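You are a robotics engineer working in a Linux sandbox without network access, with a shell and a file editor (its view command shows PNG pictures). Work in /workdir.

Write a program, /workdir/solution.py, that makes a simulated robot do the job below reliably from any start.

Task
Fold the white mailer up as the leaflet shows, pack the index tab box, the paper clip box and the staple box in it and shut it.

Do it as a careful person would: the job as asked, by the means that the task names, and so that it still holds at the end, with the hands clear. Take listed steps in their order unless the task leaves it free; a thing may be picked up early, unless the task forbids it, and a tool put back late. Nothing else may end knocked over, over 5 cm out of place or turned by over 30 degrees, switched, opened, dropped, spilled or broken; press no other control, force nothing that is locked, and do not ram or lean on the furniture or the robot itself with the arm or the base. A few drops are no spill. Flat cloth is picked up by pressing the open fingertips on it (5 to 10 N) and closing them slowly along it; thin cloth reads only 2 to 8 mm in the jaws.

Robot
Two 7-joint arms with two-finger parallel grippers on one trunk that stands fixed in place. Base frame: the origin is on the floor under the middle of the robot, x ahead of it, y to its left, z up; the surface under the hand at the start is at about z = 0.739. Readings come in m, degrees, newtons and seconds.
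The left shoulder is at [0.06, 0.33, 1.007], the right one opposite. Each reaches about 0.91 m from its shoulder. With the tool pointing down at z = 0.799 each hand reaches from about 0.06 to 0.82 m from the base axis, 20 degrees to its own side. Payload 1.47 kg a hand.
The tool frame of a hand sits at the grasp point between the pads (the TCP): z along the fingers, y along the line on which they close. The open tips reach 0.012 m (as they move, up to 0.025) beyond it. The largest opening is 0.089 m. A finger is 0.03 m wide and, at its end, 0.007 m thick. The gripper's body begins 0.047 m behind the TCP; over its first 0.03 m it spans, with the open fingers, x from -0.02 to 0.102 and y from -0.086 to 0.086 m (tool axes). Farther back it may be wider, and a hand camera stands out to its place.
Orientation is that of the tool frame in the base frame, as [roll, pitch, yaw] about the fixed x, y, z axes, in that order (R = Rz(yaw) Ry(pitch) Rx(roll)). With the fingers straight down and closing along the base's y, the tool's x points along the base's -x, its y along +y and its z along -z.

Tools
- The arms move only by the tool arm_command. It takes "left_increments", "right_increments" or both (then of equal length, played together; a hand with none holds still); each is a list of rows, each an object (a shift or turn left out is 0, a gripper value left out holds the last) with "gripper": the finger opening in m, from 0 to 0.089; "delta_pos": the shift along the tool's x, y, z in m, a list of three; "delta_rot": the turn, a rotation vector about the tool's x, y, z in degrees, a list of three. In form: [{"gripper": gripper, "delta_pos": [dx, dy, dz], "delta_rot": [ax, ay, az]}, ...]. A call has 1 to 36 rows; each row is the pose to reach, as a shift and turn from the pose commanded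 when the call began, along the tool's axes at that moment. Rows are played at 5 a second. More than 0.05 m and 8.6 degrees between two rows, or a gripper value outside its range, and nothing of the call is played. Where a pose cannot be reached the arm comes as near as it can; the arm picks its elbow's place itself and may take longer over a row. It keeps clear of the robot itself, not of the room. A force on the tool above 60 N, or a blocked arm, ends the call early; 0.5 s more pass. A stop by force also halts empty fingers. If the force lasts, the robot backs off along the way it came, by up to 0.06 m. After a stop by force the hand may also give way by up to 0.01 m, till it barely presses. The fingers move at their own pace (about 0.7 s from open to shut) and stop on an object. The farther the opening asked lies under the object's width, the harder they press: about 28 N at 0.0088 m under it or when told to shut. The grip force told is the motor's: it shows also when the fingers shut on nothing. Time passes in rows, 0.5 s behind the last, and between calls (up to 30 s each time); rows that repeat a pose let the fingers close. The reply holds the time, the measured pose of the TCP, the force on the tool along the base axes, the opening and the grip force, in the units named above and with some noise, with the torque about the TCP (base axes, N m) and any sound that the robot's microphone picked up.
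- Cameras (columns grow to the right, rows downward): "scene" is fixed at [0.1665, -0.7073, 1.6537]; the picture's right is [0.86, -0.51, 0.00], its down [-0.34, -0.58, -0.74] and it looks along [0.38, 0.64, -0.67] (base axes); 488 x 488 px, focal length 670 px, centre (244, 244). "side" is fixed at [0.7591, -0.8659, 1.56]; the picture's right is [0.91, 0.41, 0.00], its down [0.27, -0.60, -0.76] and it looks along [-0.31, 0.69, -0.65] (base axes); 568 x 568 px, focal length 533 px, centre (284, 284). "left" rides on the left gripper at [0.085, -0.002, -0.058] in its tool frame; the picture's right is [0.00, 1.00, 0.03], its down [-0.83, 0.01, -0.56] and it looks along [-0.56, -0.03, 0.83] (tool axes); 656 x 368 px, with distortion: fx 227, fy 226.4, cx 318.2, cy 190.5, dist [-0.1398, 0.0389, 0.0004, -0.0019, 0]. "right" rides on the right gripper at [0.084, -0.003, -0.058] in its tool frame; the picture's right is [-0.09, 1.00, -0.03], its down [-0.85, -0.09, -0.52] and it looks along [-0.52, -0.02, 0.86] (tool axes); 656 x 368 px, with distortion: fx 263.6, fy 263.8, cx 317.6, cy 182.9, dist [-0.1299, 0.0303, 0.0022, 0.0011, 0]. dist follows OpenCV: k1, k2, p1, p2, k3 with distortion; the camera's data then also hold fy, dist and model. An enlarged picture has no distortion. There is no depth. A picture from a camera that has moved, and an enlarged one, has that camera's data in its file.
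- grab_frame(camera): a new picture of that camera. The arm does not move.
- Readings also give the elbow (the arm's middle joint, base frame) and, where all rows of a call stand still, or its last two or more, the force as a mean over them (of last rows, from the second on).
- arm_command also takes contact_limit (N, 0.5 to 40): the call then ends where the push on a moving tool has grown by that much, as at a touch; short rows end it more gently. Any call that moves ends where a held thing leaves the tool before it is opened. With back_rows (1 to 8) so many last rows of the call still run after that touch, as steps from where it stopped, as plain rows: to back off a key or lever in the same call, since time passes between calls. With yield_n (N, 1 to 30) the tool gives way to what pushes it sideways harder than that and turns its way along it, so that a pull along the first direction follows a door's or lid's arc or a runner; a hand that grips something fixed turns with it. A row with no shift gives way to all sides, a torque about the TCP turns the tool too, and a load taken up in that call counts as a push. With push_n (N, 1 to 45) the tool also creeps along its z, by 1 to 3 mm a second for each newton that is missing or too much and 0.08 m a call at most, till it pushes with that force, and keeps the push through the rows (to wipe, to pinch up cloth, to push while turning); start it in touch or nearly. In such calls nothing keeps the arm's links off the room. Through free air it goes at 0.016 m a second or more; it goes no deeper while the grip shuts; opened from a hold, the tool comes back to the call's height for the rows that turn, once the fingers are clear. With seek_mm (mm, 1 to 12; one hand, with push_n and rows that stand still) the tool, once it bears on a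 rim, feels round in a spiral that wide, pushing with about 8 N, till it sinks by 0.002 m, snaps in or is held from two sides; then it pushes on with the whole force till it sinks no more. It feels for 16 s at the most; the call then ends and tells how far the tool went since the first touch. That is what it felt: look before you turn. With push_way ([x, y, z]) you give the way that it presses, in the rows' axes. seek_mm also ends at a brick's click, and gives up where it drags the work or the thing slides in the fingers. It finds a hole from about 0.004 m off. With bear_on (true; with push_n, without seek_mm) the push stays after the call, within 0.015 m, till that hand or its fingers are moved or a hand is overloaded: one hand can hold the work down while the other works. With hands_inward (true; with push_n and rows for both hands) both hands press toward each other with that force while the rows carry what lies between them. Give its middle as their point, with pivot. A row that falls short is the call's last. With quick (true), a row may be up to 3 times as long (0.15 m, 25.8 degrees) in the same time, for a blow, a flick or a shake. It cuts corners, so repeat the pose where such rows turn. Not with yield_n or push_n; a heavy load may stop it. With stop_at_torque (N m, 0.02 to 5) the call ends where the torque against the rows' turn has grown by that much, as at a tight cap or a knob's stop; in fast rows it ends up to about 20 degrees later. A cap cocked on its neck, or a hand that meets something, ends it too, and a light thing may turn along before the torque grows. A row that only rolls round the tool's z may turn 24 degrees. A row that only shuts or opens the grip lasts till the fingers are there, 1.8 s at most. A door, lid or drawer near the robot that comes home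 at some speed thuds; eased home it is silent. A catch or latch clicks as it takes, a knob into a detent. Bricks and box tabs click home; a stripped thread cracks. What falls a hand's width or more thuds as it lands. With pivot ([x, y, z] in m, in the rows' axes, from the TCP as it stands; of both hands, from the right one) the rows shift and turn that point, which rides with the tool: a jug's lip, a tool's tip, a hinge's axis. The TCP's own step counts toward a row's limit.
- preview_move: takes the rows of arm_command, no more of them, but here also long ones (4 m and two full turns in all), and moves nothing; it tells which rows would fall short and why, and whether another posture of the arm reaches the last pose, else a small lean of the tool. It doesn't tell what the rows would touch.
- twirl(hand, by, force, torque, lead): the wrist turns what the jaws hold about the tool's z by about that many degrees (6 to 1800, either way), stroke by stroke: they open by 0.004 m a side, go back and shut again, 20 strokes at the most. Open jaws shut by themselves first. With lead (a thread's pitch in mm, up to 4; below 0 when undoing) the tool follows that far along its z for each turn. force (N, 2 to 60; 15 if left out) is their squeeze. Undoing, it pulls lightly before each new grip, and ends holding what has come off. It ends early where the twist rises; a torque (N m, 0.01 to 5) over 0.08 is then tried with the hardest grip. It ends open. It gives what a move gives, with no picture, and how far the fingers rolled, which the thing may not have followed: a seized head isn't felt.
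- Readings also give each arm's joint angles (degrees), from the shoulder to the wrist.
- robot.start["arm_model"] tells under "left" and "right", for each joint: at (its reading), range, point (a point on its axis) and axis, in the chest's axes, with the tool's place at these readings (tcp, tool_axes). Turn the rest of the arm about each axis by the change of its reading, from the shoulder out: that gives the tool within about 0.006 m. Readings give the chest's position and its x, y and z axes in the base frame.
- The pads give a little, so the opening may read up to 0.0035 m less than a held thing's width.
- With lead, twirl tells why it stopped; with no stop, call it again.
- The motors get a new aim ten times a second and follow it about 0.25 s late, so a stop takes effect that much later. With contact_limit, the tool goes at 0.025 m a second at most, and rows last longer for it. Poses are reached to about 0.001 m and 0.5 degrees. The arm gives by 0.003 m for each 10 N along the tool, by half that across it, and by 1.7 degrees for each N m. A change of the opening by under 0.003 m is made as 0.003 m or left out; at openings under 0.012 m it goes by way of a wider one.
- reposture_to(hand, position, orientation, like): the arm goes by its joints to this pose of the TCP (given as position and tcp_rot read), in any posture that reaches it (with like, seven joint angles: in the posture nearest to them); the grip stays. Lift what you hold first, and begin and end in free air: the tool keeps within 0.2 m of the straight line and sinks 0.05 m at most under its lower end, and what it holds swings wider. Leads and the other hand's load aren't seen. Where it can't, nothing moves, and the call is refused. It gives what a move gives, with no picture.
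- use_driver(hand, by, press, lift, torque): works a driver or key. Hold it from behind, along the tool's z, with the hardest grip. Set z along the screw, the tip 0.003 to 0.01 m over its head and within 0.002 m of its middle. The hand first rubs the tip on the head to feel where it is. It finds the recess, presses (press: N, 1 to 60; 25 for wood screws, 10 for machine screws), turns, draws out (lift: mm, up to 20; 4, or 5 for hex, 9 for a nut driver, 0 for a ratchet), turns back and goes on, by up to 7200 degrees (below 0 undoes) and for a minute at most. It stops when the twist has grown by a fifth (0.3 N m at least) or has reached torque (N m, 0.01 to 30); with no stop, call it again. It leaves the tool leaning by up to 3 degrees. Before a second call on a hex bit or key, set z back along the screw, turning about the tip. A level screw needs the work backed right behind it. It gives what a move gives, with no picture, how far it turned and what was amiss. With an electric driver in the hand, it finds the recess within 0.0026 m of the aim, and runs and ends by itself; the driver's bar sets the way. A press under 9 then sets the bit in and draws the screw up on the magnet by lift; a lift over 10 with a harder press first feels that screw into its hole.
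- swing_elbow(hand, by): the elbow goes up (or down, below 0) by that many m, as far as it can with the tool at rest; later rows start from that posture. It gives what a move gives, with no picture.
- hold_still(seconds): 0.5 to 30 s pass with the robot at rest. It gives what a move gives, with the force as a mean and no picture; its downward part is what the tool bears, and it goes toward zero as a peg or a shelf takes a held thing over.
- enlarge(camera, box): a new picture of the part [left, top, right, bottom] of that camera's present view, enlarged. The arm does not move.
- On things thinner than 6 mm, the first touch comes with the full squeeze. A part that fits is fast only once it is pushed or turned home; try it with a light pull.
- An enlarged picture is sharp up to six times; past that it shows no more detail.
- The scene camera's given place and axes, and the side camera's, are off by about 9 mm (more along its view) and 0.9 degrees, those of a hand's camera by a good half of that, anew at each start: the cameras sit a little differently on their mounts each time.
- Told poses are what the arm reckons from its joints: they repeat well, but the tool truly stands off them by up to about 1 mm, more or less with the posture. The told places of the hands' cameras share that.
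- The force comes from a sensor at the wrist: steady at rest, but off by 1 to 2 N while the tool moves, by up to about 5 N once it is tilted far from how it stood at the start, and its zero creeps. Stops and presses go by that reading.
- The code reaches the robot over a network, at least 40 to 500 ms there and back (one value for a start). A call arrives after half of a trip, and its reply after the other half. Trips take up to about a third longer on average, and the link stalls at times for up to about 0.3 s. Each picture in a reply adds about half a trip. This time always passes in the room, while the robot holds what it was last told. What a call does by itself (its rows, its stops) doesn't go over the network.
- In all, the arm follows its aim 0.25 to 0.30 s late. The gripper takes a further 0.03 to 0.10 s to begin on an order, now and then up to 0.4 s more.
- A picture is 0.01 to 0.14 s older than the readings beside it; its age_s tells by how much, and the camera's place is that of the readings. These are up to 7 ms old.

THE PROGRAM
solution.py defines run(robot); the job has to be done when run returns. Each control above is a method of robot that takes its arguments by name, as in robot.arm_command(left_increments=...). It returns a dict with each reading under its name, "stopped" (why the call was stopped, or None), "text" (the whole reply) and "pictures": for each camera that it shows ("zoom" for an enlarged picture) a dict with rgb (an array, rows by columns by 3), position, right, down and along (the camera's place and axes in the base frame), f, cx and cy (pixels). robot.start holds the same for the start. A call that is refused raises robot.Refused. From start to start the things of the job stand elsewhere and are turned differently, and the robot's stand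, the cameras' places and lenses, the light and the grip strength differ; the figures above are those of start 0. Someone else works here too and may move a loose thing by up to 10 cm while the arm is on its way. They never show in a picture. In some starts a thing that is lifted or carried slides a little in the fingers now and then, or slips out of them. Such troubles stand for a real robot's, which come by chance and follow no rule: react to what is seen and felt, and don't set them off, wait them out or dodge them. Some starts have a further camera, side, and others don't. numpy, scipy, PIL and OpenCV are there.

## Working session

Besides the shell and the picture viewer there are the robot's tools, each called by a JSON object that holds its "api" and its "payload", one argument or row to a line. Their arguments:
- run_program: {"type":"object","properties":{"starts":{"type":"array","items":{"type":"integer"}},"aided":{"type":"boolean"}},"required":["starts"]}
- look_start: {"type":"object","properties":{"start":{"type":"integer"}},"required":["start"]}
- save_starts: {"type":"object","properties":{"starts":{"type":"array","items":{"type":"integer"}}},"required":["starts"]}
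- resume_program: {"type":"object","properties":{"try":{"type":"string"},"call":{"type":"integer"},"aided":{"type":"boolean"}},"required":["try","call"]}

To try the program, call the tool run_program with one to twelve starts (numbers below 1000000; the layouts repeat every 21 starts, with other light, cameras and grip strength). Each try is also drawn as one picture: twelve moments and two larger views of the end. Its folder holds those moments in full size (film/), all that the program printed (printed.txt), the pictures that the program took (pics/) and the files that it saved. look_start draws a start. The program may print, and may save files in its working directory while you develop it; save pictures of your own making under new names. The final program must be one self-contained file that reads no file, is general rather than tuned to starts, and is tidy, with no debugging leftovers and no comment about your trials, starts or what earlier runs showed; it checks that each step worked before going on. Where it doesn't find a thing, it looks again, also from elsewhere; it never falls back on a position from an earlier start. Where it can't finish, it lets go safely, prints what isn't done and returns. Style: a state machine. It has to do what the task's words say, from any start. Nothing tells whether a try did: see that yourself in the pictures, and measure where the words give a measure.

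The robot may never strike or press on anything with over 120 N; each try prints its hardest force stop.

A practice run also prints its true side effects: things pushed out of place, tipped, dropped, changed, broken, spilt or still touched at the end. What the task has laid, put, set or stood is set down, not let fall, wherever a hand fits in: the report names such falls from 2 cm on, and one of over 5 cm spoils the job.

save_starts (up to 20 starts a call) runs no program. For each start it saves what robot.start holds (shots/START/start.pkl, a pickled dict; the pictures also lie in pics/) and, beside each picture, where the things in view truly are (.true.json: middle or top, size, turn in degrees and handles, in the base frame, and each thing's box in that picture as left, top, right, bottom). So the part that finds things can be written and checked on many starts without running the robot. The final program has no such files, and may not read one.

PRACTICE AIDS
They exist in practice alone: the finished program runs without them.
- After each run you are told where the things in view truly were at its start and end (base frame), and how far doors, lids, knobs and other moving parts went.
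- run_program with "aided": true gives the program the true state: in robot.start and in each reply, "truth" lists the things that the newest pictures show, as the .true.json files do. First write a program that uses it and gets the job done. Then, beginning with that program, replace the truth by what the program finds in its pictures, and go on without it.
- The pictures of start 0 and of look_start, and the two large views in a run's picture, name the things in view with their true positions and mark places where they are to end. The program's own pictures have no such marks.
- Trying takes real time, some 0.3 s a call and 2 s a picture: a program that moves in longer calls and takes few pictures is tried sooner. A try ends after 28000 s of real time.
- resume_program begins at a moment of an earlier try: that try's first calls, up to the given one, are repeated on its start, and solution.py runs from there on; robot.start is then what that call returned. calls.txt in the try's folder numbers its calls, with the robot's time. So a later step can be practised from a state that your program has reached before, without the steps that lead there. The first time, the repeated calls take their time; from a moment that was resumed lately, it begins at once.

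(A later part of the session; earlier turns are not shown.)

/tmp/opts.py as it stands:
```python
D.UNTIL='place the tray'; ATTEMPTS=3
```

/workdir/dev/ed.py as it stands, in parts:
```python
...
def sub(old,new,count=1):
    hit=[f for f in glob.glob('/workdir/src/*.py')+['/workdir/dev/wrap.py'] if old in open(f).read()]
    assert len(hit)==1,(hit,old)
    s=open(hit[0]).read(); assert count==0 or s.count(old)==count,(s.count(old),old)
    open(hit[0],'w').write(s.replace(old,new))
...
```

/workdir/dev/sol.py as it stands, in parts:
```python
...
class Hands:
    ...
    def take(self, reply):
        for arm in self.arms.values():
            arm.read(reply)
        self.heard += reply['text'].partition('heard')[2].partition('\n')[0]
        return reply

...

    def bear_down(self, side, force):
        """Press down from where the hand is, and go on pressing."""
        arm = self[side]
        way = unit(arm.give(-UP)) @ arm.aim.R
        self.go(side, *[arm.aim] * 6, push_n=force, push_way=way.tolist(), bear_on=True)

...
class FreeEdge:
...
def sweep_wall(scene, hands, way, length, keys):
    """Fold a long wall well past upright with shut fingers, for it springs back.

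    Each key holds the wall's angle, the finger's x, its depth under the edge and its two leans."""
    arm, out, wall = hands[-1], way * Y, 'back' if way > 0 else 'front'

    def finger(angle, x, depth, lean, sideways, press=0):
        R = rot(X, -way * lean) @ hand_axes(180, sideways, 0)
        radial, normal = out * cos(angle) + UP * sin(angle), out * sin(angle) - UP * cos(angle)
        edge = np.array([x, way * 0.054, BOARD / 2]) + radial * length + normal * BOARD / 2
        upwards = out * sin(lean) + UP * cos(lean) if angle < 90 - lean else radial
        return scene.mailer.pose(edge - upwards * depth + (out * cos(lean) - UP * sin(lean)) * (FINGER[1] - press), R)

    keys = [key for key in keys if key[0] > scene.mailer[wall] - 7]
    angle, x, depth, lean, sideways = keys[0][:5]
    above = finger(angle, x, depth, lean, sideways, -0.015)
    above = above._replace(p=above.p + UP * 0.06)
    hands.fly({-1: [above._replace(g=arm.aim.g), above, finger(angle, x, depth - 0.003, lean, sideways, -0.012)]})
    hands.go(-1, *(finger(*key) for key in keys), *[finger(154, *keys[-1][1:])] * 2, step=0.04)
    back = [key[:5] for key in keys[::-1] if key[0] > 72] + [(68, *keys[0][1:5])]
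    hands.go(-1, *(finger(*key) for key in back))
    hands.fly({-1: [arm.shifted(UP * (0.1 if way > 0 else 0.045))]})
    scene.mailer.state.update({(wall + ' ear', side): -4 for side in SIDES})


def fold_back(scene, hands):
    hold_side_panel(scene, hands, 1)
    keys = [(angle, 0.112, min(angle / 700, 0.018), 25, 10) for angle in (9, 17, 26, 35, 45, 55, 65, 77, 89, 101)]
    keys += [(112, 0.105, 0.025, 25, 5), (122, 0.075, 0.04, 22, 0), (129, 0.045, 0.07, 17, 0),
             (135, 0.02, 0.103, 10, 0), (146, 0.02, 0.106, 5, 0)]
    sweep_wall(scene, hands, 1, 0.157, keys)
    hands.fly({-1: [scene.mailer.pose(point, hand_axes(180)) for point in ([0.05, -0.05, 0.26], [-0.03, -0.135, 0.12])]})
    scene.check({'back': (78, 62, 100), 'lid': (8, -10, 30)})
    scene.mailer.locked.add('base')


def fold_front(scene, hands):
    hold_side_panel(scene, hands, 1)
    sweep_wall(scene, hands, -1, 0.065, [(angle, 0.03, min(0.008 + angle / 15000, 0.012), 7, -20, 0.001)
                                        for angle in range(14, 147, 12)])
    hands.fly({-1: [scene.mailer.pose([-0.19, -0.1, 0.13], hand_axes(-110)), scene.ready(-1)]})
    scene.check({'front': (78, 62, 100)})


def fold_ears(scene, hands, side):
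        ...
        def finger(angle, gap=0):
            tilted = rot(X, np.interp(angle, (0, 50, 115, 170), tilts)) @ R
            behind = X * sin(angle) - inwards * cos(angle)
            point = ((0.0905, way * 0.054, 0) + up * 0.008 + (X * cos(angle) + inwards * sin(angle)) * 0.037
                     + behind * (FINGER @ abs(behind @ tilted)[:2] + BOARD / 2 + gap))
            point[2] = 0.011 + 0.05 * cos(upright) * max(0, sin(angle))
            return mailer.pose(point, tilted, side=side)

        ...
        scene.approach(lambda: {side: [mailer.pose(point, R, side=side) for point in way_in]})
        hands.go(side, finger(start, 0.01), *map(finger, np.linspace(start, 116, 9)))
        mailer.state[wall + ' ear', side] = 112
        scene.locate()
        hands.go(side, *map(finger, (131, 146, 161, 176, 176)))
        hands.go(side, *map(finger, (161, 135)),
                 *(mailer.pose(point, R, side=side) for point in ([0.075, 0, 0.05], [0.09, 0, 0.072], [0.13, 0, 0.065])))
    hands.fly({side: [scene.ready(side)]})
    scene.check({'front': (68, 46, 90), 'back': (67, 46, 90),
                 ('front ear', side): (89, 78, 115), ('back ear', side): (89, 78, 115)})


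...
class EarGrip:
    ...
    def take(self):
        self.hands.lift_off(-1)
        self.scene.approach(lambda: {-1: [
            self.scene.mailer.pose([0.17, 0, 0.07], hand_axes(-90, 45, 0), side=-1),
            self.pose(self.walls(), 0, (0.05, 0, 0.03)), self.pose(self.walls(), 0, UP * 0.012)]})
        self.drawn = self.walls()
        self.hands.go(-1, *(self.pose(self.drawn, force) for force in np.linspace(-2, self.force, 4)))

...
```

```bash
cd /workdir && cat src/e_scene.py src/i_run.py && cat dev/wrap.py && cat dev/mk.sh dev/build.sh && cat /tmp/exp.py
```

```text
class Scene:
    """What is known of the mailer, the boxes and the desk, kept up to date from pictures."""
    VIEWPOINTS = [((0.48, 0.25, 1.08), (0, 25, 180)), ((0.56, 0.2, 1.03), (75, 15, 230)),
                  ((0.55, 0.3, 1.02), (-70, 45, 130)), ((0.55, 0.17, 1.0), (0, 0, 0)),
                  ((0.62, 0.2, 1.08), (0, 50, 180)), ((0.42, 0.45, 1.05), (30, 30, 200))]
    LIKELY, SURE = 0.54, 0.65           # shares of a thing's edges that the pictures confirm

    def __init__(self, hands):
        self.hands = hands
        self.mailer = self.plan = self.margin = None
        self.boxes, self.carried, self.packed, self.views = {}, set(), [], []

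    def look_round(self):
        """Take the hands from one high viewpoint to the next; yields all views so far."""
        self.views = []
        for place, axes in self.VIEWPOINTS:
            poses = {side: Pose(np.multiply(place, (1, side, 1)), hand_axes(*np.multiply(axes, (side, 1, side))), 0)
                     for side in SIDES}
            if self.views:
                self.hands.fly({side: [pose] for side, pose in poses.items()})
            else:
                for side, pose in poses.items():
                    self.hands.unwind(side, pose)
            self.views = self.views + self.hands.look(*SIDES)
            yield self.views

    def survey(self):
        """Find everything. The flat blank also shows how the cameras sit and how high the desk is."""
        for views in self.look_round():
            if len(views) < 8:
                continue
            mailer = self.mailer = find_blank(views[:2] + views[6:], 0.74)
            fit(mailer, views, dict(x=0.02, y=0.02, z=0.01, yaw=3), (12, 8, 5, 3, 1.5, 1.5),
                [self.hands[side].errors for side in SIDES])
            self.boxes = {name: find_box(SmallBox(name, 0, 0, mailer['z'], 0), views, mailer) for name in BOX_SIZES}
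            if min(agreement(mailer, views), *(sureness(box, views, mailer) for box in self.boxes.values())) > self.SURE:
                self.plan = Plan(mailer['z'], 0.005)
                self.margin = desk_margin(self.plan, views, mailer, self.boxes.values())
                return
        raise Failure('the flat mailer and the three boxes were not all found')

    def locate(self, unsure=()):
        """Look how the mailer lies and is folded. Returns how far it is from where it was thought to be."""
        self.views = self.hands.look(*SIDES)
        found = find_mailer(self.mailer, self.views, unsure)
        if agreement(found, self.views) < self.LIKELY:
            raise Failure('the mailer is not seen as it should be')
        moved = norm(found.to_base(X / 10) - self.mailer.to_base(X / 10))
        self.mailer.state.update(found.state)
        return moved

    def find_again(self):
        """Study the mailer afresh from beside it. If it is not there, seek it from high up first."""
        def study():
            self.turn_hands({side: self.ready(side) for side in SIDES})
            self.hands.fly({side: [self.ready(side)] for side in SIDES})
            self.locate(PANELS)

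        try:
            study()
        except Failure:
            self.rise()
            *_, views = self.look_round()
            self.mailer.state.update(find_mailer(self.mailer, views, ()).state)
            study()

    def check(self, folds):
        """Look whether panels stand as they should. folds: name -> (likely, least, greatest) angle."""
        self.mailer.state.update({name: angles[0] for name, angles in folds.items()})
        self.locate(folds)
        for name, (_, least, greatest) in folds.items():
            if not least <= self.mailer[name] <= greatest:
                raise Failure('the panel %s stands at %d degrees' % (name, self.mailer[name]))

    def locate_box(self, name, views):
        """Whether these views show a box for sure; its place is then brought up to date."""
        box = find_box(self.boxes[name], views, self.mailer)
        if sureness(box, views, self.mailer) > self.SURE:
            self.boxes[name] = box
        return self.boxes[name] is box

    def approach(self, ways):
        """Fly along ways(), and follow the mailer if it has been moved in the meantime."""
        self.hands.fly(ways())
        for _ in range(3):
            if self.locate() < 0.005:
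                return
            self.hands.fly({side: way[-1:] for side, way in ways().items()})
        raise Failure('the mailer does not keep still')

    def headroom(self):
        """The height at which a hand passes over everything."""
        return self.mailer['z'] + (0.28 if self.mailer['back'] > 20 else 0.18)

    def rise(self):
        top = self.headroom()
        ways = {side: [arm.drawn_in(arm.shifted(UP * (top - arm.aim.p[2])))]
                for side, arm in self.hands.arms.items() if arm.aim.p[2] < top - 0.01}
        if ways:
            self.hands.fly(ways)

    def turn_hands(self, poses):
        """Turn the hands as in these poses, high up and each out on its own side."""
        def outside(side, pose):
            place = pose.p[0], side * max(side * pose.p[1], 0.26), self.headroom()
            return self.hands[side].drawn_in(pose._replace(p=np.array(place)))

        self.rise()
        self.hands.fly({side: [outside(side, arm.aim)] for side, arm in self.hands.arms.items()})
        for side, pose in poses.items():
            self.hands.unwind(side, outside(side, pose))

    def ready(self, side):
        """Where a hand waits beside the mailer, clear of all panels and with a good view of them."""
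        return self.mailer.pose([0.21, -0.07, 0.12], hand_axes(-90, 45, 0), side=side)


# ---------------------------------------------------------------- the state machine

ATTEMPTS = 4
State = namedtuple('State', 'action then after_failure', defaults=[None])
STATES = {
    'find the things': State(lambda scene, hands: scene.survey(), 'make room'),
    'make room': State(make_room, 'place the blank', 'find the things'),
    'place the blank': State(place_blank, 'calibrate', 'find the things'),
    'calibrate': State(calibrate, 'lift the front wall', 'find the things'),
    'lift the front wall': State(lift_front, 'lift the back wall', 'place the blank'),
    'lift the back wall': State(lift_back, 'fold the back wall'),
    'fold the back wall': State(fold_back, 'fold the front wall', 'lift the back wall'),
    'fold the front wall': State(fold_front, 'fold the first ears'),
    'fold the first ears': State(partial(fold_ears, side=-1), 'fold the other ears'),
    'fold the other ears': State(partial(fold_ears, side=1), 'lock the first side'),
    'lock the first side': State(fold_first_side, 'lock the other side'),
    'lock the other side': State(fold_second_side, 'place the tray'),
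    'place the tray': State(place_tray, 'pack the index tab box'),
    'pack the index tab box': State(partial(pack, name='index tab box'), 'pack the paper clip box'),
    'pack the paper clip box': State(partial(pack, name='paper clip box'), 'pack the staple box'),
    'pack the staple box': State(partial(pack, name='staple box'), 'fold the wings'),
    'fold the wings': State(fold_wings, 'fold the tuck flap'),
    'fold the tuck flap': State(fold_tuck, 'tuck the flap in', 'fold the wings'),
    'tuck the flap in': State(tuck_in, 'press the lid home', 'fold the wings'),
    'press the lid home': State(press_lid, None, 'fold the tuck flap'),
}


def run(robot):
    hands = Hands(robot)
    scene = Scene(hands)
    state, failures, upset = 'find the things', Counter(), False
    while state:
        try:
            if upset and state != 'find the things':
                scene.find_again()
            STATES[state].action(scene, hands)
            state, upset = STATES[state].then, False
        except (Failure, robot.Refused) as trouble:
            print('Could not %s: %s.' % (state, trouble))
            hands.let_go()
            failures[state] += 1
            if failures[state] == ATTEMPTS:
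                print('Not done: %s.' % ', '.join(list(STATES)[list(STATES).index(state):]))
                return
            state, upset = STATES[state].after_failure or state, True
    print('The mailer is folded, packed and shut.')


# ================= DEV WRAPPER (never in the final program)
import pickle, traceback, time, glob, sys
class D: un=[]; T={}; was={}; n=0; f=None; seen=[]; t=0; looks=[]; state=''; scene=None; CHEAT=False; FINE=(); RESUME=None; UNTIL=None; ONCE=False
def log(*a): print(*a,file=D.f,flush=True)
def fmt(v,k=1): return ' '.join('%.*f'%(k,x) for x in v)
TN={'front wall':'front','back wall':'back','lid':'lid','tuck flap':'tuck'}
for _s,_k in((1,'right '),(-1,'left ')): TN.update({_k+a:(b,_s) for a,b in(('front ear','front ear'),('back ear','back ear'),('outer wall','outer'),('wall top','rim'),('inner wall','inner'),('lid wing','wing'))})
def short(k): return k if isinstance(k,str) else ''.join(w[0] for w in k[0].split())+'+-'[k[1]<0]
def true_state():
    t=D.T.get('white mailer')
    if not t: return {}
    return dict(x=t['centre'][0],y=t['centre'][1],yaw=t['yaw'],**{}) | {TN[k]:v['now'] for k,v in D.T.items() if k in TN}
class Spy:
    def __init__(s,r): s.r=r; s.start=r.start; s.Refused=r.Refused; s.note(r.start)
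    def note(s,r):
        D.t=r.get('time',D.t); D.seen=[]
        for t in r.get('truth',[]): k=t['name'].replace('white mailer ',''); D.T[k]=t; D.seen.append(k)
    def __getattr__(s,name):
        def call(**kw):
            try: r=getattr(s.r,name)(**kw)
            except s.Refused as e: log('  REFUSED',name,str(e)[:150]); raise
            D.n+=1; s.note(r)
            if name=='grab_frame': return r
            fr=[f for f in traceback.extract_stack() if f.name not in('call','command','play','go','fly','take')][-1]
            msg='#%d t=%.0f %s'%(D.n,D.t,fr.name); m=D.scene and D.scene.mailer
            for h in('left','right'):
                if h+'_increments' in kw or kw.get('hand')==h:
                    R=Rotation.from_euler('xyz',r[h+'_tcp_rot'],degrees=True).as_matrix(); tip=np.array(r[h+'_position'])+(D.scene.hands[1 if h=='left' else -1].errors[6:] if D.scene else 0)+R[:,2]*tip_length(r[h+'_opening']); F=np.array(r[h+'_ft_force'])
                    msg+=' %s(%s) F(%s)'%(h[0].upper(),fmt((m.to_own(tip) if m else tip)*1000),fmt(F@m.axes if m else F,0))+(' o%.1f'%(r[h+'_opening']*1000)+('/%.0f'%r[h+'_grasp_force'] if r[h+'_grasp_force']>.5 else '') if r[h+'_opening']>.0004 else '')
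            ex=' '.join(l for l in r['text'].split('\n') if not l.startswith(('left_','right_','chest','time','left joints','right joints','stops so far')))
            for u,v in(('the force on the tool changed by as much as was asked','TOUCH'),("; the commanded pose now lies on the row's line, as far along as the tool got",''),('hand out of reach, approached as far as the arm can','SHORT'),(' (1 is at the shoulder)',''),('; the commanded pose is now the measured one','')): ex=ex.replace(u,v)
            ch=[]
            for k,v in true_state().items():
                if abs(v-D.was.get(k,0))>(.0015 if k in('x','y') else 1.5): D.was[k]=v; ch.append('%s=%.0f'%(short(k),v*1000 if k in('x','y') else v))
            for k in BOX_SIZES:
                if k in D.T and norm(np.subtract(D.T[k]['centre'],D.was.get(k,0)))>.0015: D.was[k]=D.T[k]['centre']; ch.append('%s(%s y%d t%d)'%(k[:3],fmt(np.array(D.was[k])*1000,0),D.T[k]['yaw'],D.T[k]['tilt']))
            if fr.name in D.FINE: ch=['%s=%.1f'%(short(TN[k]),D.T[k]['now']) for k in D.seen if k in TN and short(TN[k])[0] not in 'wlt']
            log(msg,ex[:160],'|',*ch)
            return r
        return call
def _wrap():
    look,locate,check,locate_box=Hands.look,Scene.locate,Scene.check,Scene.locate_box
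    def look2(s,*sides):
        V=look(s,*sides); m=D.scene.mailer
        D.looks.append(dict(n=D.n,state=D.state,views=[(v.picture,v.errors.copy(),[tuple(h) for h in v.hands]) for v in V],prior=m and dict(m.state),true=true_state(),T=dict(D.T),fresh=[TN[k] for k in D.seen if k in TN],unsure=D.un,locked=m and set(m.locked),boxes={k:dict(b.state) for k,b in D.scene.boxes.items()}))
        return V
    def diff(s):
        t=true_state(); m=s.mailer
        if not t: return fmt([m['x']*1000,m['y']*1000,m['yaw']])+' '+' '.join('%s=%.0f'%(short(k),m[k]) for k in PANELS if abs(m[k]-D.was.get(k,0))>3 and not D.was.update({k:m[k]}))
        return 'err(%s) '%fmt([(m['x']-t['x'])*1000,(m['y']-t['y'])*1000,wrap(m['yaw']-t['yaw'])])+' '.join('%s=%.0f/%.0f'%(short(k),m[k],t[k]) for k in PANELS if k in t and abs(m[k]-t[k])>4)
    def cheat(s):
        t=true_state(); m=s.mailer
        if D.CHEAT: m.state.update({k:v for k,v in t.items() if abs(wrap(m[k]-v))>(.003 if k in('x','y') else 2 if k=='yaw' else 8)})
    def locate2(s,*a,**k):
        D.un=list(a[0]) if a else []
        try: r=locate(s,*a,**k)
        except Failure:
            log('  LOOK%d FAILED'%(len(D.looks)-1))
            if not D.CHEAT: raise
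            r=0
        log('  look%d %.2f'%(len(D.looks)-1,agreement(s.mailer,s.views)),diff(s)); cheat(s); return r
    def check2(s,folds,*a,**k):
        try: check(s,folds,*a,**k)
        except Failure as e:
            log('  CHECK FAILED',e)
            if not D.CHEAT: raise
        log('  check',*['%s=%.0f/%.0f'%(short(k),s.mailer[k],true_state().get(k,0)) for k in folds]); cheat(s)
        if D.CHEAT and any(not v[1]-5<=s.mailer[k]<=v[2]+5 for k,v in folds.items()): raise Failure('truly out of range')
    def box2(s,name,views):
        r=locate_box(s,name,views); b=s.boxes[name]; t=D.T.get(name)
        log('  box%d'%(len(D.looks)-1),name[:5],r,'%.2f'%sureness(b,views,s.mailer),fmt(b.origin*1000,0),t and 'err(%s) %.1f size %s'%(fmt((b.origin-t['centre'])[:2]*1000),wrap(2*(b['yaw']-t['yaw']))/2,fmt((b.size-t['size'])*1000))); return r
    Hands.look,Scene.locate,Scene.check,Scene.locate_box=look2,locate2,check2,box2
    def spy(name,action):
        def act(scene,hands):
            D.scene=scene; D.state=name
            if D.RESUME:
                if name!=D.RESUME[1]: return
                S=pickle.load(open('/workdir/runs/%s/state_%s.pkl'%(D.RESUME[0],name),'rb')); D.RESUME=None; D.n=S['n']
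                scene.mailer=Mailer(0,0,0,0).altered(S['mailer']); scene.mailer.locked=S.get('locked',{'base'}); scene.boxes={k:SmallBox(k,0,0,0,0).altered(v) for k,v in S['boxes'].items()}; scene.packed=[scene.boxes[k] for k in S['packed']]
                scene.plan=Plan(scene.mailer['z'],0.005); scene.margin=S['margin']
                for side,(mount,aim,on) in S['arms'].items(): hands[side].errors[:len(mount)]=mount; hands[side].aim=Pose(*aim); hands[side].bearing_on=on
            log('==',name,'call',D.n,'t=%.0f'%D.t,*([fmt(a.errors*np.repeat([1e3,1,1e3],3))+' |' for a in hands.arms.values()] if name in('calibrate','lift the front wall') else []))
            if scene.mailer and not glob.glob('state_%s.pkl'%name): pickle.dump(dict(n=D.n,mailer=scene.mailer.state,locked=scene.mailer.locked,boxes={k:b.state for k,b in scene.boxes.items()},packed=[b.name for b in scene.packed],margin=scene.margin,arms={s:(hands[s].errors,tuple(hands[s].aim),hands[s].bearing_on) for s in SIDES}),open('state_%s.pkl'%name,'wb'))
            if name==D.UNTIL: raise KeyboardInterrupt
            try: return action(scene,hands)
            except Failure as e:
                log('!! FAILURE',name,':',e)
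                if D.ONCE: raise KeyboardInterrupt
                raise
        return act
    for k,v in STATES.items(): STATES[k]=v._replace(action=spy(k,v.action))
_run=run
def run(robot):
    D.f=open('log.txt','w'); _wrap(); t0=time.time()
    try: _run(Spy(robot)); log('== END')
    except KeyboardInterrupt: pass
    except Failure: pass
    except Exception: log('!! CRASH',traceback.format_exc()[-900:])
    finally:
        log('== time %.0f real %.0f cpu %.0f'%(D.t,time.time()-t0,time.process_time()))
        for L in D.looks: L['views']=[({**p,'rgb':cv2.imencode('.png',p['rgb'])[1]},m,h) for p,m,h in L['views']]
        pickle.dump(D.looks,open('looks.pkl','wb'))
#!/bin/bash
# dev build: dev/mk.sh "D.CHEAT=True; ..."
echo "$1" > /tmp/opts.py; /workdir/dev/build.sh /workdir/dev/wrap.py /tmp/opts.py
#!/bin/bash
# dev/build.sh [extra files]: concatenate the sources into solution.py (and dev/sol.py for offline tests)
cd /workdir; cat src/[a-z]_*.py > dev/sol.py; cat dev/sol.py "$@" > solution.py; python3 -m py_compile solution.py
def _exp(scene,hands):
    go=hands.go
    for wall,T in (('back',10),('front',3),('front',10),('front',30),('back',30)):
        def go2(side,*poses,**k):
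            r=go(side,*poses,**k)
            if k.get('step')==0.04: log('dwell',T); hands.take(hands.robot.hold_still(seconds=T)); hands.look(1,-1); go(side,poses[-1])
            return r
        hands.go=go2
        try: (fold_back if wall=='back' else fold_front)(scene,hands)
        except Failure as e: log(e)
        hands.take(hands.robot.hold_still(seconds=20)); hands.look(1,-1); log('after 20 s',true_state()['front'],true_state()['back'])
        if wall=='front' and T==30: break
    raise KeyboardInterrupt
STATES['fold the back wall']=STATES['fold the back wall']._replace(action=_exp)
D.RESUME=('101_start163','fold the back wall'); D.ONCE=True
```

```bash
cd /workdir && ls; ls runs 2>/dev/null | tail -20; cat dev/brief.sh dev/sec.sh dev/draw.sh; cat dev/ed.py
```

```text
__pycache__
bak
dev
pics
runs
shots
solution.py
src
start0
096_start80
096_start82
097_start82
098_start76
099_start76
100_start147
100_start149
100_start152
100_start157
100_start158
100_start163
100_start165
100_start166
101_start149
101_start157
101_start163
101_start165
101_start76
101_start82
102_start163
#!/bin/bash
# dev/brief.sh RUNNUMBER : one-glance result of each start
for d in /workdir/runs/$1_start*; do echo "--- $(basename $d): $(grep '^== ' $d/log.txt | tail -2 | tr '\n' ' ' | cut -c1-110)"; grep -E '^!!|REFUSED|SHORT|crack|thud|Error' $d/log.txt | cut -c1-${2:-150} | head -${3:-8}; done
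#!/bin/bash
# sec.sh RUN[_startN] state-pattern [width]: the log of the matching states (B=1 keeps the boxes)
cd /workdir; Q='s/ (ind|pap|sta)\([^)]*\)//g;'; [ -n "$B" ] && Q=''
for d in $(ls -d runs/$1 runs/$1_* 2>/dev/null); do echo "--- $d"; awk -v p="$2" '/^== /{on=($0~p)} on' $d/log.txt | grep -vE '^#[0-9]+ t=[0-9]+ (unwind|rise|turn_hands) .*\|$' | sed -E "$Q"'s/ +/ /g; s/ t=[0-9]+//; s/ F\(-?[01] -?[01] -?[01]\)//g; s/ \|$//' | cut -c1-${3:-190}; done
#!/bin/bash
# dev/draw.sh RUN: one line per start on the first side
for d in /workdir/runs/$1_*; do echo "-- ${d##*/}"; awk '/^== /{on=($0~"lock the first"); if(on)n++} on&&n==1' $d/log.txt | grep -E '^#[0-9]+ t=[0-9]+ (draw|raise_side|fold_rim|roll_side|pinch_side|lock_side|lift_off)|check front' | sed -E 's/^#[0-9]+ t=[0-9]+ //; s/ (ind|pap|sta)\([^)]*\)//g; s/ L\([^|]*(left the tool)[^|]*\|/ STOP/; s/ L\([^|]*(click)[^|]*\|/ CLICK/; s/ L\([^|]*\|//; s/ R\([^)]*\)//; s/ o[0-9.]+//; s/ (i\+|o\+|w.|lid|.e\+|x|yaw)=-?[0-9]+//g; s/_side//; s/ \|//; s#/[0-9]+##g; s/front/f/; s/back/b/; s/ +/ /g' | grep -E '=|F\(|CLICK|STOP' | tr '\n' ';' | cut -c1-${2:-600}; echo; done
import glob
def sub(old,new,count=1):
    hit=[f for f in glob.glob('/workdir/src/*.py')+['/workdir/dev/wrap.py'] if old in open(f).read()]
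    assert len(hit)==1,(hit,old)
    s=open(hit[0]).read(); assert count==0 or s.count(old)==count,(s.count(old),old)
    open(hit[0],'w').write(s.replace(old,new))
def between(a,b,new):
    """Replace from the start of a up to the start of b (None: end of file)."""
    hit=[f for f in glob.glob('/workdir/src/*.py') if a in open(f).read()]
    assert len(hit)==1,(hit,a)
    s=open(hit[0]).read(); assert s.count(a)==1,a; i=s.index(a); j=s.index(b,i+1) if b else len(s)
    open(hit[0],'w').write(s[:i]+new+s[j:])
```

```bash
cd /workdir && sed -E 's/ (ind|pap|sta)\([^)]*\)//g' runs/102_start163/log.txt | grep -vE 'fly|approach' | cut -c1-170 | head -70; dev/sec.sh 101_start149 'fold the (back|front)' 170 | grep -E 'sweep|check'
```

```text
== fold the back wall call 224 t=288
  look0 0.83 err(-0.2 0.2 0.6) 
#228 t=294 go2 L(146.1 -0.4 6.1) F(-1 -1 0)  |
#229 t=295 go2 L(146.3 0.0 5.9) F(-3 1 41)  |
#230 t=297 go2 R(-143.1 -0.2 34.9) F(0 0 -1)  |
#231 t=299 hold_side_panel R(-209.4 -70.5 120.5) F(-0 -0 -1)  |
#232 t=303 sweep_wall R(112.5 221.1 7.9) F(-0 0 -0)  | lid=4 back=8
#233 t=308 go2 R(22.7 13.1 35.1) F(-2 5 16)  | x=540 yaw=90 be-=-2 be+=-4 lid=8 back=139
dwell 10
#234 t=318 go2  | be-=-11 be+=-11 back=142
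#237 t=319 go2 R(22.7 12.6 32.1) F(-0 1 11)  |
#238 t=322 go2 R(111.8 114.6 131.8) F(-0 0 -0)  | be+=-1 back=84
#239 t=323 sweep_wall R(112.3 114.8 232.0) F(-1 1 -0)  |
#240 t=326 fold_back R(-30.6 -134.9 119.2) F(-0 0 -1)  |
  look2 0.78 err(0.2 -0.2 -0.0) be-=-2/-11
  check back=84/84 lid=7/7
#243 t=348 _exp  |
after 20 s 18.9 83.7
#246 t=351 sweep_wall R(30.9 -134.3 8.0) F(-0 -0 -1)  |
#247 t=354 go2 R(29.8 -17.6 36.0) F(-0 -5 10)  | x=532 yaw=88 fe+=-4 front=138
dwell 3
#248 t=358 go2  | fe-=-4 fe+=-6
#251 t=359 go2 R(30.0 -16.5 35.0) F(-0 -4 10)  | front=140
#252 t=361 go2 R(29.9 -84.0 51.8) F(-0 0 -0)  | fe-=-1 fe+=-1 front=80
#253 t=362 sweep_wall R(30.2 -83.6 97.0) F(0 0 -1)  |
#254 t=366 fold_front R(-209.9 -70.5 120.7) F(-0 0 -0)  |
  look5 0.74 err(3.5 1.1 0.9) fe-=7/-1 w-=-3/1
  check front=84/80
#257 t=388 _exp  |
after 20 s 80.5 83.2
#260 t=392 sweep_wall R(30.6 -76.8 55.9) F(-0 0 -0)  |
#261 t=394 go2 R(29.7 -18.2 36.4) F(-1 -5 13)  | x=530 y=-5 fe+=-4 front=139
dwell 10
#262 t=405 go2  | fe-=-10 fe+=-11 front=142
#265 t=406 go2 R(29.9 -15.8 34.6) F(-1 -4 10)  |
#266 t=408 go2 R(30.0 -83.7 48.8) F(-0 0 -1)  | fe-=-1 fe+=-1 front=85
#267 t=409 sweep_wall R(30.2 -83.5 93.7) F(0 -0 -1)  |
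#268 t=412 fold_front R(-209.0 -70.4 120.9) F(0 -0 -1)  |
  look8 0.83 err(2.1 0.5 0.6) be-=-6/-11
  check front=86/85
#271 t=434 _exp  |
after 20 s 84.6 83.2
#274 t=438 sweep_wall R(29.3 -77.4 56.2) F(-0 -0 -0)  |
#275 t=440 go2 R(29.3 -18.8 37.2) F(-2 -6 13)  | x=527 yaw=86 fe+=-4 front=139
dwell 30
#276 t=471 go2  | fe-=-18 be-=-1 fe+=-18 front=145
#279 t=472 go2 R(29.8 -15.5 33.3) F(-2 -3 10)  |
#280 t=474 go2 R(29.2 -83.7 48.4) F(-0 -0 -0)  | fe-=-6 fe+=-6 front=86
#281 t=475 sweep_wall R(29.3 -84.0 93.4) F(-0 -0 -1)  |
#282 t=479 fold_front R(-208.6 -70.5 120.4) F(-0 1 -0)  |
  look11 0.84 err(0.1 0.3 0.1) 
  check front=86/86
#285 t=500 _exp  |
after 20 s 86.4 83.1
== time 500 real 279 cpu 7
#196 sweep_wall R(112.0 219.9 7.0)
#197 sweep_wall R(20.9 14.3 31.3) F(-1 4 12) | be+=-17 back=145 be-=-17
#198 sweep_wall R(111.9 114.2 131.4) | be+=-7 back=72
#199 sweep_wall R(111.7 114.5 231.5)
 check back=70/72 lid=10/8
#203 sweep_wall R(29.6 -129.5 20.3)
#204 sweep_wall R(28.8 -17.9 34.9) F(-1 -6 10) | fe+=-15 fe-=-15 front=144
#205 sweep_wall R(29.8 -83.8 51.0) | fe+=-5 fe-=-5 front=75
#206 sweep_wall R(30.4 -83.7 95.6)
 check front=74/75
```

```bash
cd /workdir && cat > /tmp/e1.py <<'E'
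from ed import *
sub("""    def bear_down(self, side, force):""","""    def wait(self, seconds):
        self.take(self.robot.hold_still(seconds=seconds))

    def bear_down(self, side, force):""")
sub("""*[finger(154, *keys[-1][1:])] * 2, step=0.04)
""","""finger(151, *keys[-1][1:]), step=0.04)
    hands.wait(10)
""")
sub("Fold a long wall well past upright with shut fingers, for it springs back.","Fold a long wall well past upright with shut fingers and hold it there, for it springs back.")
sub("'back': (78, 62, 100)","'back': (83, 62, 100)")
sub("'front': (78, 62, 100)","'front': (83, 62, 100)")
sub("'front': (68, 46, 90), 'back': (67, 46, 90)","'front': (77, 46, 95), 'back': (77, 46, 95)")
E
dev/py /tmp/e1.py && dev/mk.sh "D.UNTIL='place the tray'; D.FINE=('fold_ears',)" && echo ok
```

```text
ok
```

{"api": "run_program", "payload": {
  "starts": [163,149,78,82],
  "aided": true
}}

```text
start 163: the program ran to its end; ended at 683 s after 429 calls; force stops 0; side effects: none; picture: runs/103_start163/film.png
truly, at the start (base frame, m): white mailer middle [0.547, 0.064, 0.747], turned 75.0 degrees; index tab box middle [0.861, -0.062, 0.754], turned -39.0 degrees; white mailer inside top [0.543, 0.065, 0.749], turned 75.0 degrees; paper clip box middle [0.587, 0.354, 0.754], turned 56.0 degrees; staple box middle [0.793, -0.363, 0.754], turned -168.0 degrees; white mailer left inner wall middle [0.495, -0.126, 0.747], turned to 0.0 degrees (shut 90.0, open 0.0); white mailer left wall top middle [0.504, -0.092, 0.747], turned to 0.0 degrees (shut 90.0, open 0.0); white mailer right lid wing middle [0.409, 0.211, 0.747], turned to 0.0 degrees (shut 90.0, open 0.0); white mailer right back ear middle [0.495, 0.196, 0.747], turned to 0.0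 degrees (shut 90.0, open 0.0); white mailer left outer wall middle [0.514, -0.058, 0.747], turned to -0.0 degrees (shut 90.0, open 0.0); white mailer lid middle [0.381, 0.109, 0.747], turned to -0.0 degrees (shut 90.0, open 0.0); white mailer back wall middle [0.463, 0.087, 0.747], turned to -0.0 degrees (shut 90.0, open 0.0); white mailer left back ear middle [0.435, -0.023, 0.747], turned to 0.0 degrees (shut 90.0, open 0.0); white mailer tuck flap middle [0.303, 0.131, 0.747], turned to -0.0 degrees (shut 90.0, open 0.0); white mailer left front ear middle [0.599, -0.068, 0.747], turned to -0.0 degrees (shut 90.0, open 0.0); white mailer right outer wall middle [0.58, 0.185, 0.747], turned to -0.0 degrees (shut 90.0, open 0.0)
truly, at the end (base frame, m): white mailer middle [0.553, 0.181, 0.747], turned 30.0 degrees; index tab box middle [0.701, -0.242, 0.754], turned -55.0 degrees; white mailer inside top [0.551, 0.185, 0.749], turned 30.0 degrees; paper clip box middle [0.591, 0.391, 0.754], turned 60.0 degrees; staple box middle [0.702, -0.39, 0.754], turned -171.0 degrees; white mailer tuck flap middle [0.504, 0.268, 0.94], turned to -0.0 degrees (shut 90.0, open 0.0); white mailer left lid wing middle [0.42, 0.202, 0.86], turned to -0.0 degrees (shut 90.0, open 0.0); white mailer left back ear middle [0.449, 0.17, 0.784], turned to 74.0 degrees (shut 90.0, open 0.0); white mailer right lid wing middle [0.604, 0.307, 0.86], turned to -0.3 degrees (shut 90.0, open 0.0); white mailer left inner wall middle [0.382, 0.084, 0.747], turned to 0.0 degrees (shut 90.0, open 0.0); white mailer left wall top middle [0.413, 0.101, 0.747], turned to 0.1 degrees (shut 90.0, open 0.0); white mailer left front ear middle [0.485, 0.074, 0.779], turned to 18.0 degrees (shut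 90.0, open 0.0); white mailer left outer wall middle [0.444, 0.119, 0.747], turned to -0.0 degrees (shut 90.0, open 0.0); white mailer lid middle [0.512, 0.255, 0.86], turned to 7.6 degrees (shut 90.0, open 0.0); white mailer right back ear middle [0.612, 0.262, 0.784], turned to 88.6 degrees (shut 90.0, open 0.0); white mailer back wall middle [0.522, 0.237, 0.778], turned to 71.6 degrees (shut 90.0, open 0.0)
truly, parts that move: white mailer left inner wall turns from 90 (shut) to 0 (open) degrees: 0 at the start, -0.4 to 0 on the way, 0 at the end; white mailer left wall top turns from 90 (shut) to 0 (open) degrees: 0 at the start, -0.4 to 0.6 on the way, 0.1 at the end; white mailer right lid wing turns from 90 (shut) to 0 (open) degrees: 0 at the start, -0.3 to 6 on the way, -0.3 at the end; white mailer right back ear turns from 90 (shut) to 0 (open) degrees: 0 at the start, -8 to 170.5 on the way, 88.6 at the end; white mailer left outer wall turns from 90 (shut) to 0 (open) degrees: -0 at the start, -0.1 to 5.2 on the way, -0 at the end; white mailer lid turns from 90 (shut) to 0 (open) degrees: -0 at the start, -0 to 13 on the way, 7.6 at the end; white mailer back wall turns from 90 (shut) to 0 (open) degrees: -0 at the start, -0 to 140.5 on the way, 71.6 at the end; white mailer left back ear turns from 90 (shut) to 0 (open) degrees: 0 at the start, -7.8 to 171.8 on the way, 74 at the end
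Could not lock the first side: the mailer is not seen as it should be.
Could not lock the first side: the panel ('outer', 1) stands at -1 degrees.
Could not lock the first side: an arm was stopped: stopped in row 3 (right hand): the arm was blocked (hand on something outside); the commanded pose is now the measured one.
Could not lock the first side: an arm was stopped: stopped in row 17 (right hand): the arm was blocked (forearm on something outside); the commanded pose is now the measured one.
Not done: lock the first side, lock the other side, place the tray, pack the index tab box, pack the paper clip box, pack the staple box, fold the wings, fold the tuck flap, tuck the flap in, press the lid home.

start 149: the program ran to its end; ended at 730 s after 438 calls; force stops 0; side effects: none; picture: runs/103_start149/film.png
truly, at the start (base frame, m): white mailer middle [0.675, 0.019, 0.75], turned 116.0 degrees; index tab box middle [0.771, -0.277, 0.757], turned -175.0 degrees; white mailer inside top [0.672, 0.018, 0.752], turned 116.0 degrees; paper clip box middle [0.654, 0.344, 0.758], turned 121.0 degrees; staple box middle [0.622, -0.222, 0.757], turned -146.0 degrees; white mailer right lid wing middle [0.475, 0.039, 0.75], turned to 0.0 degrees (shut 90.0, open 0.0); white mailer right back ear middle [0.549, 0.084, 0.75], turned to 0.0 degrees (shut 90.0, open 0.0); white mailer tuck flap middle [0.449, -0.092, 0.75], turned to -0.0 degrees (shut 90.0, open 0.0); white mailer right inner wall middle [0.588, 0.196, 0.75], turned to 0.0 degrees (shut 90.0, open 0.0); white mailer right wall top middle [0.604, 0.165, 0.75], turned to 0.0 degrees (shut 90.0, open 0.0); white mailer left lid wing middle [0.568, -0.151, 0.75], turned to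 0.0 degrees (shut 90.0, open 0.0); white mailer lid middle [0.522, -0.056, 0.75], turned to -0.0 degrees (shut 90.0, open 0.0); white mailer right outer wall middle [0.62, 0.132, 0.75], turned to -0.0 degrees (shut 90.0, open 0.0); white mailer back wall middle [0.598, -0.019, 0.75], turned to -0.0 degrees (shut 90.0, open 0.0); white mailer left back ear middle [0.649, -0.12, 0.75], turned to 0.0 degrees (shut 90.0, open 0.0); white mailer right front ear middle [0.701, 0.159, 0.75], turned to -0.0 degrees (shut 90.0, open 0.0)
truly, at the end (base frame, m): white mailer middle [0.534, -0.007, 0.751], turned 89.0 degrees; index tab box middle [0.7, -0.33, 0.757], turned -180.0 degrees; white mailer inside top [0.53, -0.007, 0.752], turned 89.0 degrees; paper clip box middle [0.654, 0.344, 0.758], turned 121.0 degrees; staple box middle [0.61, -0.429, 0.757], turned -167.0 degrees; white mailer left wall top middle [0.533, -0.097, 0.815], turned to 94.9 degrees (shut 90.0, open 0.0); white mailer right wall top middle [0.535, 0.083, 0.815], turned to 93.6 degrees (shut 90.0, open 0.0); white mailer right lid wing middle [0.485, 0.1, 0.868], turned to -0.7 degrees (shut 90.0, open 0.0); white mailer left lid wing middle [0.482, -0.112, 0.868], turned to 0.3 degrees (shut 90.0, open 0.0); white mailer left inner wall middle [0.533, -0.094, 0.783], turned to 85.5 degrees (shut 90.0, open 0.0); white mailer left outer wall middle [0.533, -0.1, 0.783], turned to 89.6 degrees (shut 90.0, open 0.0); white mailer left front ear middle [0.563, -0.097, 0.782], turned to 89.5 degrees (shut 90.0, open 0.0); white mailer right outer wall middle [0.535, 0.087, 0.783], turned to 89.6 degrees (shut 90.0, open 0.0); white mailer right inner wall middle [0.535, 0.079, 0.783], turned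 to 85.7 degrees (shut 90.0, open 0.0); white mailer right front ear middle [0.566, 0.083, 0.782], turned to 89.5 degrees (shut 90.0, open 0.0); white mailer left back ear middle [0.502, -0.097, 0.782], turned to 89.5 degrees (shut 90.0, open 0.0)
truly, parts that move: white mailer right lid wing turns from 90 (shut) to 0 (open) degrees: 0 at the start, -0.7 to 1.5 on the way, -0.7 at the end; white mailer right back ear turns from 90 (shut) to 0 (open) degrees: 0 at the start, -21.2 to 170.7 on the way, 90 at the end; white mailer tuck flap turns from 90 (shut) to 0 (open) degrees: -0 at the start, -0 to -0 on the way, 0 at the end; white mailer right inner wall turns from 90 (shut) to 0 (open) degrees: 0 at the start, 0 to 110.5 on the way, 85.7 at the end; white mailer right wall top turns from 90 (shut) to 0 (open) degrees: 0 at the start, 0 to 99.2 on the way, 93.6 at the end; white mailer left lid wing turns from 90 (shut) to 0 (open) degrees: 0 at the start, 0 to 3.9 on the way, 0.3 at the end; white mailer lid turns from 90 (shut) to 0 (open) degrees: -0 at the start, -0 to 20.2 on the way, 5.3 at the end; white mailer right outer wall turns from 90 (shut) to 0 (open) degrees: -0 at the start, -0.1 to 90.4 on the way, 89.6 at the end

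start 78: the program ran to its end; ended at 869 s after 655 calls; force stops 0; side effects: none; picture: runs/103_start78/film.png
truly, at the start (base frame, m): white mailer middle [0.524, 0.028, 0.734], turned -107.0 degrees; index tab box middle [0.409, 0.287, 0.74], turned -8.0 degrees; white mailer inside top [0.528, 0.027, 0.735], turned -107.0 degrees; paper clip box middle [0.665, -0.225, 0.74], turned -91.0 degrees; staple box middle [0.515, -0.324, 0.741], turned 157.0 degrees; white mailer left front ear middle [0.477, 0.162, 0.734], turned to -0.0 degrees (shut 90.0, open 0.0); white mailer front wall middle [0.442, 0.054, 0.734], turned to 0.0 degrees (shut 90.0, open 0.0); white mailer left outer wall middle [0.562, 0.148, 0.734], turned to -0.0 degrees (shut 90.0, open 0.0); white mailer left wall top middle [0.573, 0.182, 0.734], turned to 0.0 degrees (shut 90.0, open 0.0); white mailer left inner wall middle [0.584, 0.216, 0.734], turned to 0.0 degrees (shut 90.0, open 0.0); white mailer left back ear middle [0.64, 0.111, 0.734], turned to 0.0 degrees (shut 90.0, open 0.0); white mailer right front ear middle [0.409, -0.055, 0.734], turned to -0.0 degrees (shut 90.0, open 0.0); white mailer back wall middle [0.607, 0.002, 0.734], turned to -0.0 degrees (shut 90.0, open 0.0); white mailer right inner wall middle [0.465, -0.16, 0.734], turned to 0.0 degrees (shut 90.0, open 0.0); white mailer right outer wall middle [0.487, -0.092, 0.734], turned to -0.0 degrees (shut 90.0, open 0.0); white mailer right wall top middle [0.476, -0.127, 0.734], turned to 0.0 degrees (shut 90.0, open 0.0)
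truly, at the end (base frame, m): white mailer middle [0.521, -0.009, 0.734], turned 92.0 degrees; index tab box middle [0.409, 0.33, 0.74], turned -1.0 degrees; white mailer inside top [0.517, -0.009, 0.735], turned 92.0 degrees; paper clip box middle [0.706, -0.329, 0.74], turned -60.0 degrees; staple box middle [0.51, -0.429, 0.741], turned 144.0 degrees; white mailer left wall top middle [0.524, -0.099, 0.798], turned to 93.6 degrees (shut 90.0, open 0.0); white mailer right wall top middle [0.519, 0.081, 0.798], turned to 93.2 degrees (shut 90.0, open 0.0); white mailer right lid wing middle [0.465, 0.096, 0.851], turned to 1.4 degrees (shut 90.0, open 0.0); white mailer left lid wing middle [0.471, -0.116, 0.851], turned to 1.2 degrees (shut 90.0, open 0.0); white mailer left inner wall middle [0.524, -0.095, 0.766], turned to 85.8 degrees (shut 90.0, open 0.0); white mailer left outer wall middle [0.524, -0.102, 0.766], turned to 89.6 degrees (shut 90.0, open 0.0); white mailer left front ear middle [0.554, -0.098, 0.765], turned to 89.5 degrees (shut 90.0, open 0.0); white mailer right outer wall middle [0.518, 0.085, 0.766], turned to 89.6 degrees (shut 90.0, open 0.0); white mailer right inner wall middle [0.519, 0.078, 0.766], turned to 86.1 degrees (shut 90.0, open 0.0); white mailer right front ear middle [0.549, 0.082, 0.765], turned to 89.5 degrees (shut 90.0, open 0.0); white mailer left back ear middle [0.493, -0.1, 0.765], turned to 89.5 degrees (shut 90.0, open 0.0)
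truly, parts that move: white mailer left front ear turns from 90 (shut) to 0 (open) degrees: -0 at the start, -18.7 to 172 on the way, 89.5 at the end; white mailer front wall turns from 90 (shut) to 0 (open) degrees: 0 at the start, -0.1 to 144.8 on the way, 88 at the end; white mailer left outer wall turns from 90 (shut) to 0 (open) degrees: -0 at the start, -0.1 to 90.4 on the way, 89.6 at the end; white mailer left wall top turns from 90 (shut) to 0 (open) degrees: 0 at the start, 0 to 98.7 on the way, 93.6 at the end; white mailer left inner wall turns from 90 (shut) to 0 (open) degrees: 0 at the start, 0 to 103.4 on the way, 85.8 at the end; white mailer left back ear turns from 90 (shut) to 0 (open) degrees: 0 at the start, -22.2 to 170.6 on the way, 89.5 at the end; white mailer right front ear turns from 90 (shut) to 0 (open) degrees: -0 at the start, -18.7 to 172 on the way, 89.5 at the end; white mailer back wall turns from 90 (shut) to 0 (open) degrees: -0 at the start, -0 to 145.8 on the way, 88 at the end
Could not place the blank: the blank did not come to the work place.
Could not lift the back wall: it has slipped off the finger.
Could not lift the back wall: it has slipped off the finger.

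start 82: the program ran to its end; ended at 774 s after 494 calls; force stops 1, the hardest at 99 N; side effects: none; picture: runs/103_start82/film.png
truly, at the start (base frame, m): white mailer middle [0.518, -0.089, 0.75], turned -105.0 degrees; index tab box middle [0.602, -0.426, 0.757], turned -107.0 degrees; white mailer inside top [0.522, -0.09, 0.752], turned -105.0 degrees; paper clip box middle [0.849, -0.23, 0.757], turned 19.0 degrees; staple box middle [0.559, 0.209, 0.757], turned 7.0 degrees; white mailer left front ear middle [0.466, 0.043, 0.75], turned to -0.0 degrees (shut 90.0, open 0.0); white mailer left outer wall middle [0.551, 0.033, 0.75], turned to -0.0 degrees (shut 90.0, open 0.0); white mailer left wall top middle [0.56, 0.067, 0.75], turned to 0.0 degrees (shut 90.0, open 0.0); white mailer front wall middle [0.435, -0.066, 0.75], turned to 0.0 degrees (shut 90.0, open 0.0); white mailer left inner wall middle [0.57, 0.101, 0.75], turned to 0.0 degrees (shut 90.0, open 0.0); white mailer left back ear middle [0.63, -0.001, 0.75], turned to 0.0 degrees (shut 90.0, open 0.0); white mailer right inner wall middle [0.466, -0.279, 0.75], turned to 0.0 degrees (shut 90.0, open 0.0); white mailer right wall top middle [0.475, -0.245, 0.75], turned to 0.0 degrees (shut 90.0, open 0.0); white mailer right outer wall middle [0.485, -0.21, 0.75], turned to -0.0 degrees (shut 90.0, open 0.0); white mailer back wall middle [0.602, -0.111, 0.75], turned to -0.0 degrees (shut 90.0, open 0.0); white mailer right front ear middle [0.406, -0.176, 0.75], turned to -0.0 degrees (shut 90.0, open 0.0)
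truly, at the end (base frame, m): white mailer middle [0.524, 0.142, 0.75], turned 84.0 degrees; index tab box middle [0.602, -0.426, 0.757], turned -107.0 degrees; white mailer inside top [0.52, 0.143, 0.752], turned 84.0 degrees; paper clip box middle [0.66, -0.57, 0.757], turned -10.0 degrees; staple box middle [0.58, 0.309, 0.757], turned 19.0 degrees; white mailer right lid wing middle [0.487, 0.253, 0.867], turned to 0.2 degrees (shut 90.0, open 0.0); white mailer right wall top middle [0.533, 0.232, 0.815], turned to 93.8 degrees (shut 90.0, open 0.0); white mailer right outer wall middle [0.534, 0.235, 0.783], turned to 89.6 degrees (shut 90.0, open 0.0); white mailer right front ear middle [0.564, 0.229, 0.782], turned to 89.5 degrees (shut 90.0, open 0.0); white mailer right inner wall middle [0.533, 0.228, 0.783], turned to 85.6 degrees (shut 90.0, open 0.0); white mailer right back ear middle [0.503, 0.235, 0.782], turned to 89.5 degrees (shut 90.0, open 0.0); white mailer lid middle [0.476, 0.148, 0.867], turned to 9.8 degrees (shut 90.0, open 0.0); white mailer tuck flap middle [0.487, 0.146, 0.948], turned to -0.0 degrees (shut 90.0, open 0.0); white mailer left inner wall middle [0.504, -0.04, 0.799], turned to 17.7 degrees (shut 90.0, open 0.0); white mailer left lid wing middle [0.465, 0.042, 0.867], turned to 1.5 degrees (shut 90.0, open 0.0); white mailer front wall middle [0.578, 0.136, 0.782], turned to 88.0 degrees (shut 90.0, open 0.0)
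truly, parts that move: white mailer left front ear turns from 90 (shut) to 0 (open) degrees: -0 at the start, -11.9 to 171.9 on the way, 90.9 at the end; white mailer left outer wall turns from 90 (shut) to 0 (open) degrees: -0 at the start, -0.1 to 50.9 on the way, 26.4 at the end; white mailer left wall top turns from 90 (shut) to 0 (open) degrees: 0 at the start, 0 to 13.7 on the way, 1.8 at the end; white mailer front wall turns from 90 (shut) to 0 (open) degrees: 0 at the start, 0 to 142.2 on the way, 88 at the end; white mailer left inner wall turns from 90 (shut) to 0 (open) degrees: 0 at the start, 0 to 42.9 on the way, 17.7 at the end; white mailer left back ear turns from 90 (shut) to 0 (open) degrees: 0 at the start, -14.8 to 169.5 on the way, 90.3 at the end; white mailer right inner wall turns from 90 (shut) to 0 (open) degrees: 0 at the start, 0 to 107.9 on the way, 85.6 at the end; white mailer right wall top turns from 90 (shut) to 0 (open) degrees: 0 at the start, 0 to 98.9 on the way, 93.8 at the end
Could not lift the back wall: it has slipped off the finger.
Could not fold the other ears: the mailer is not seen as it should be.
Could not lock the other side: an arm was stopped: stopped in row 24 (left hand): the force on the tool passed its limit at 99 N (the readings are from after the stop); the commanded pose is now the measured one.
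Could not lock the other side: the panel ('outer', -1) stands at 48 degrees.
Could not lock the other side: the panel ('outer', -1) stands at 52 degrees.
Could not lock the other side: the panel ('outer', -1) stands at 51 degrees.
Not done: lock the other side, place the tray, pack the index tab box, pack the paper clip box, pack the staple box, fold the wings, fold the tuck flap, tuck the flap in, press the lid home.
```

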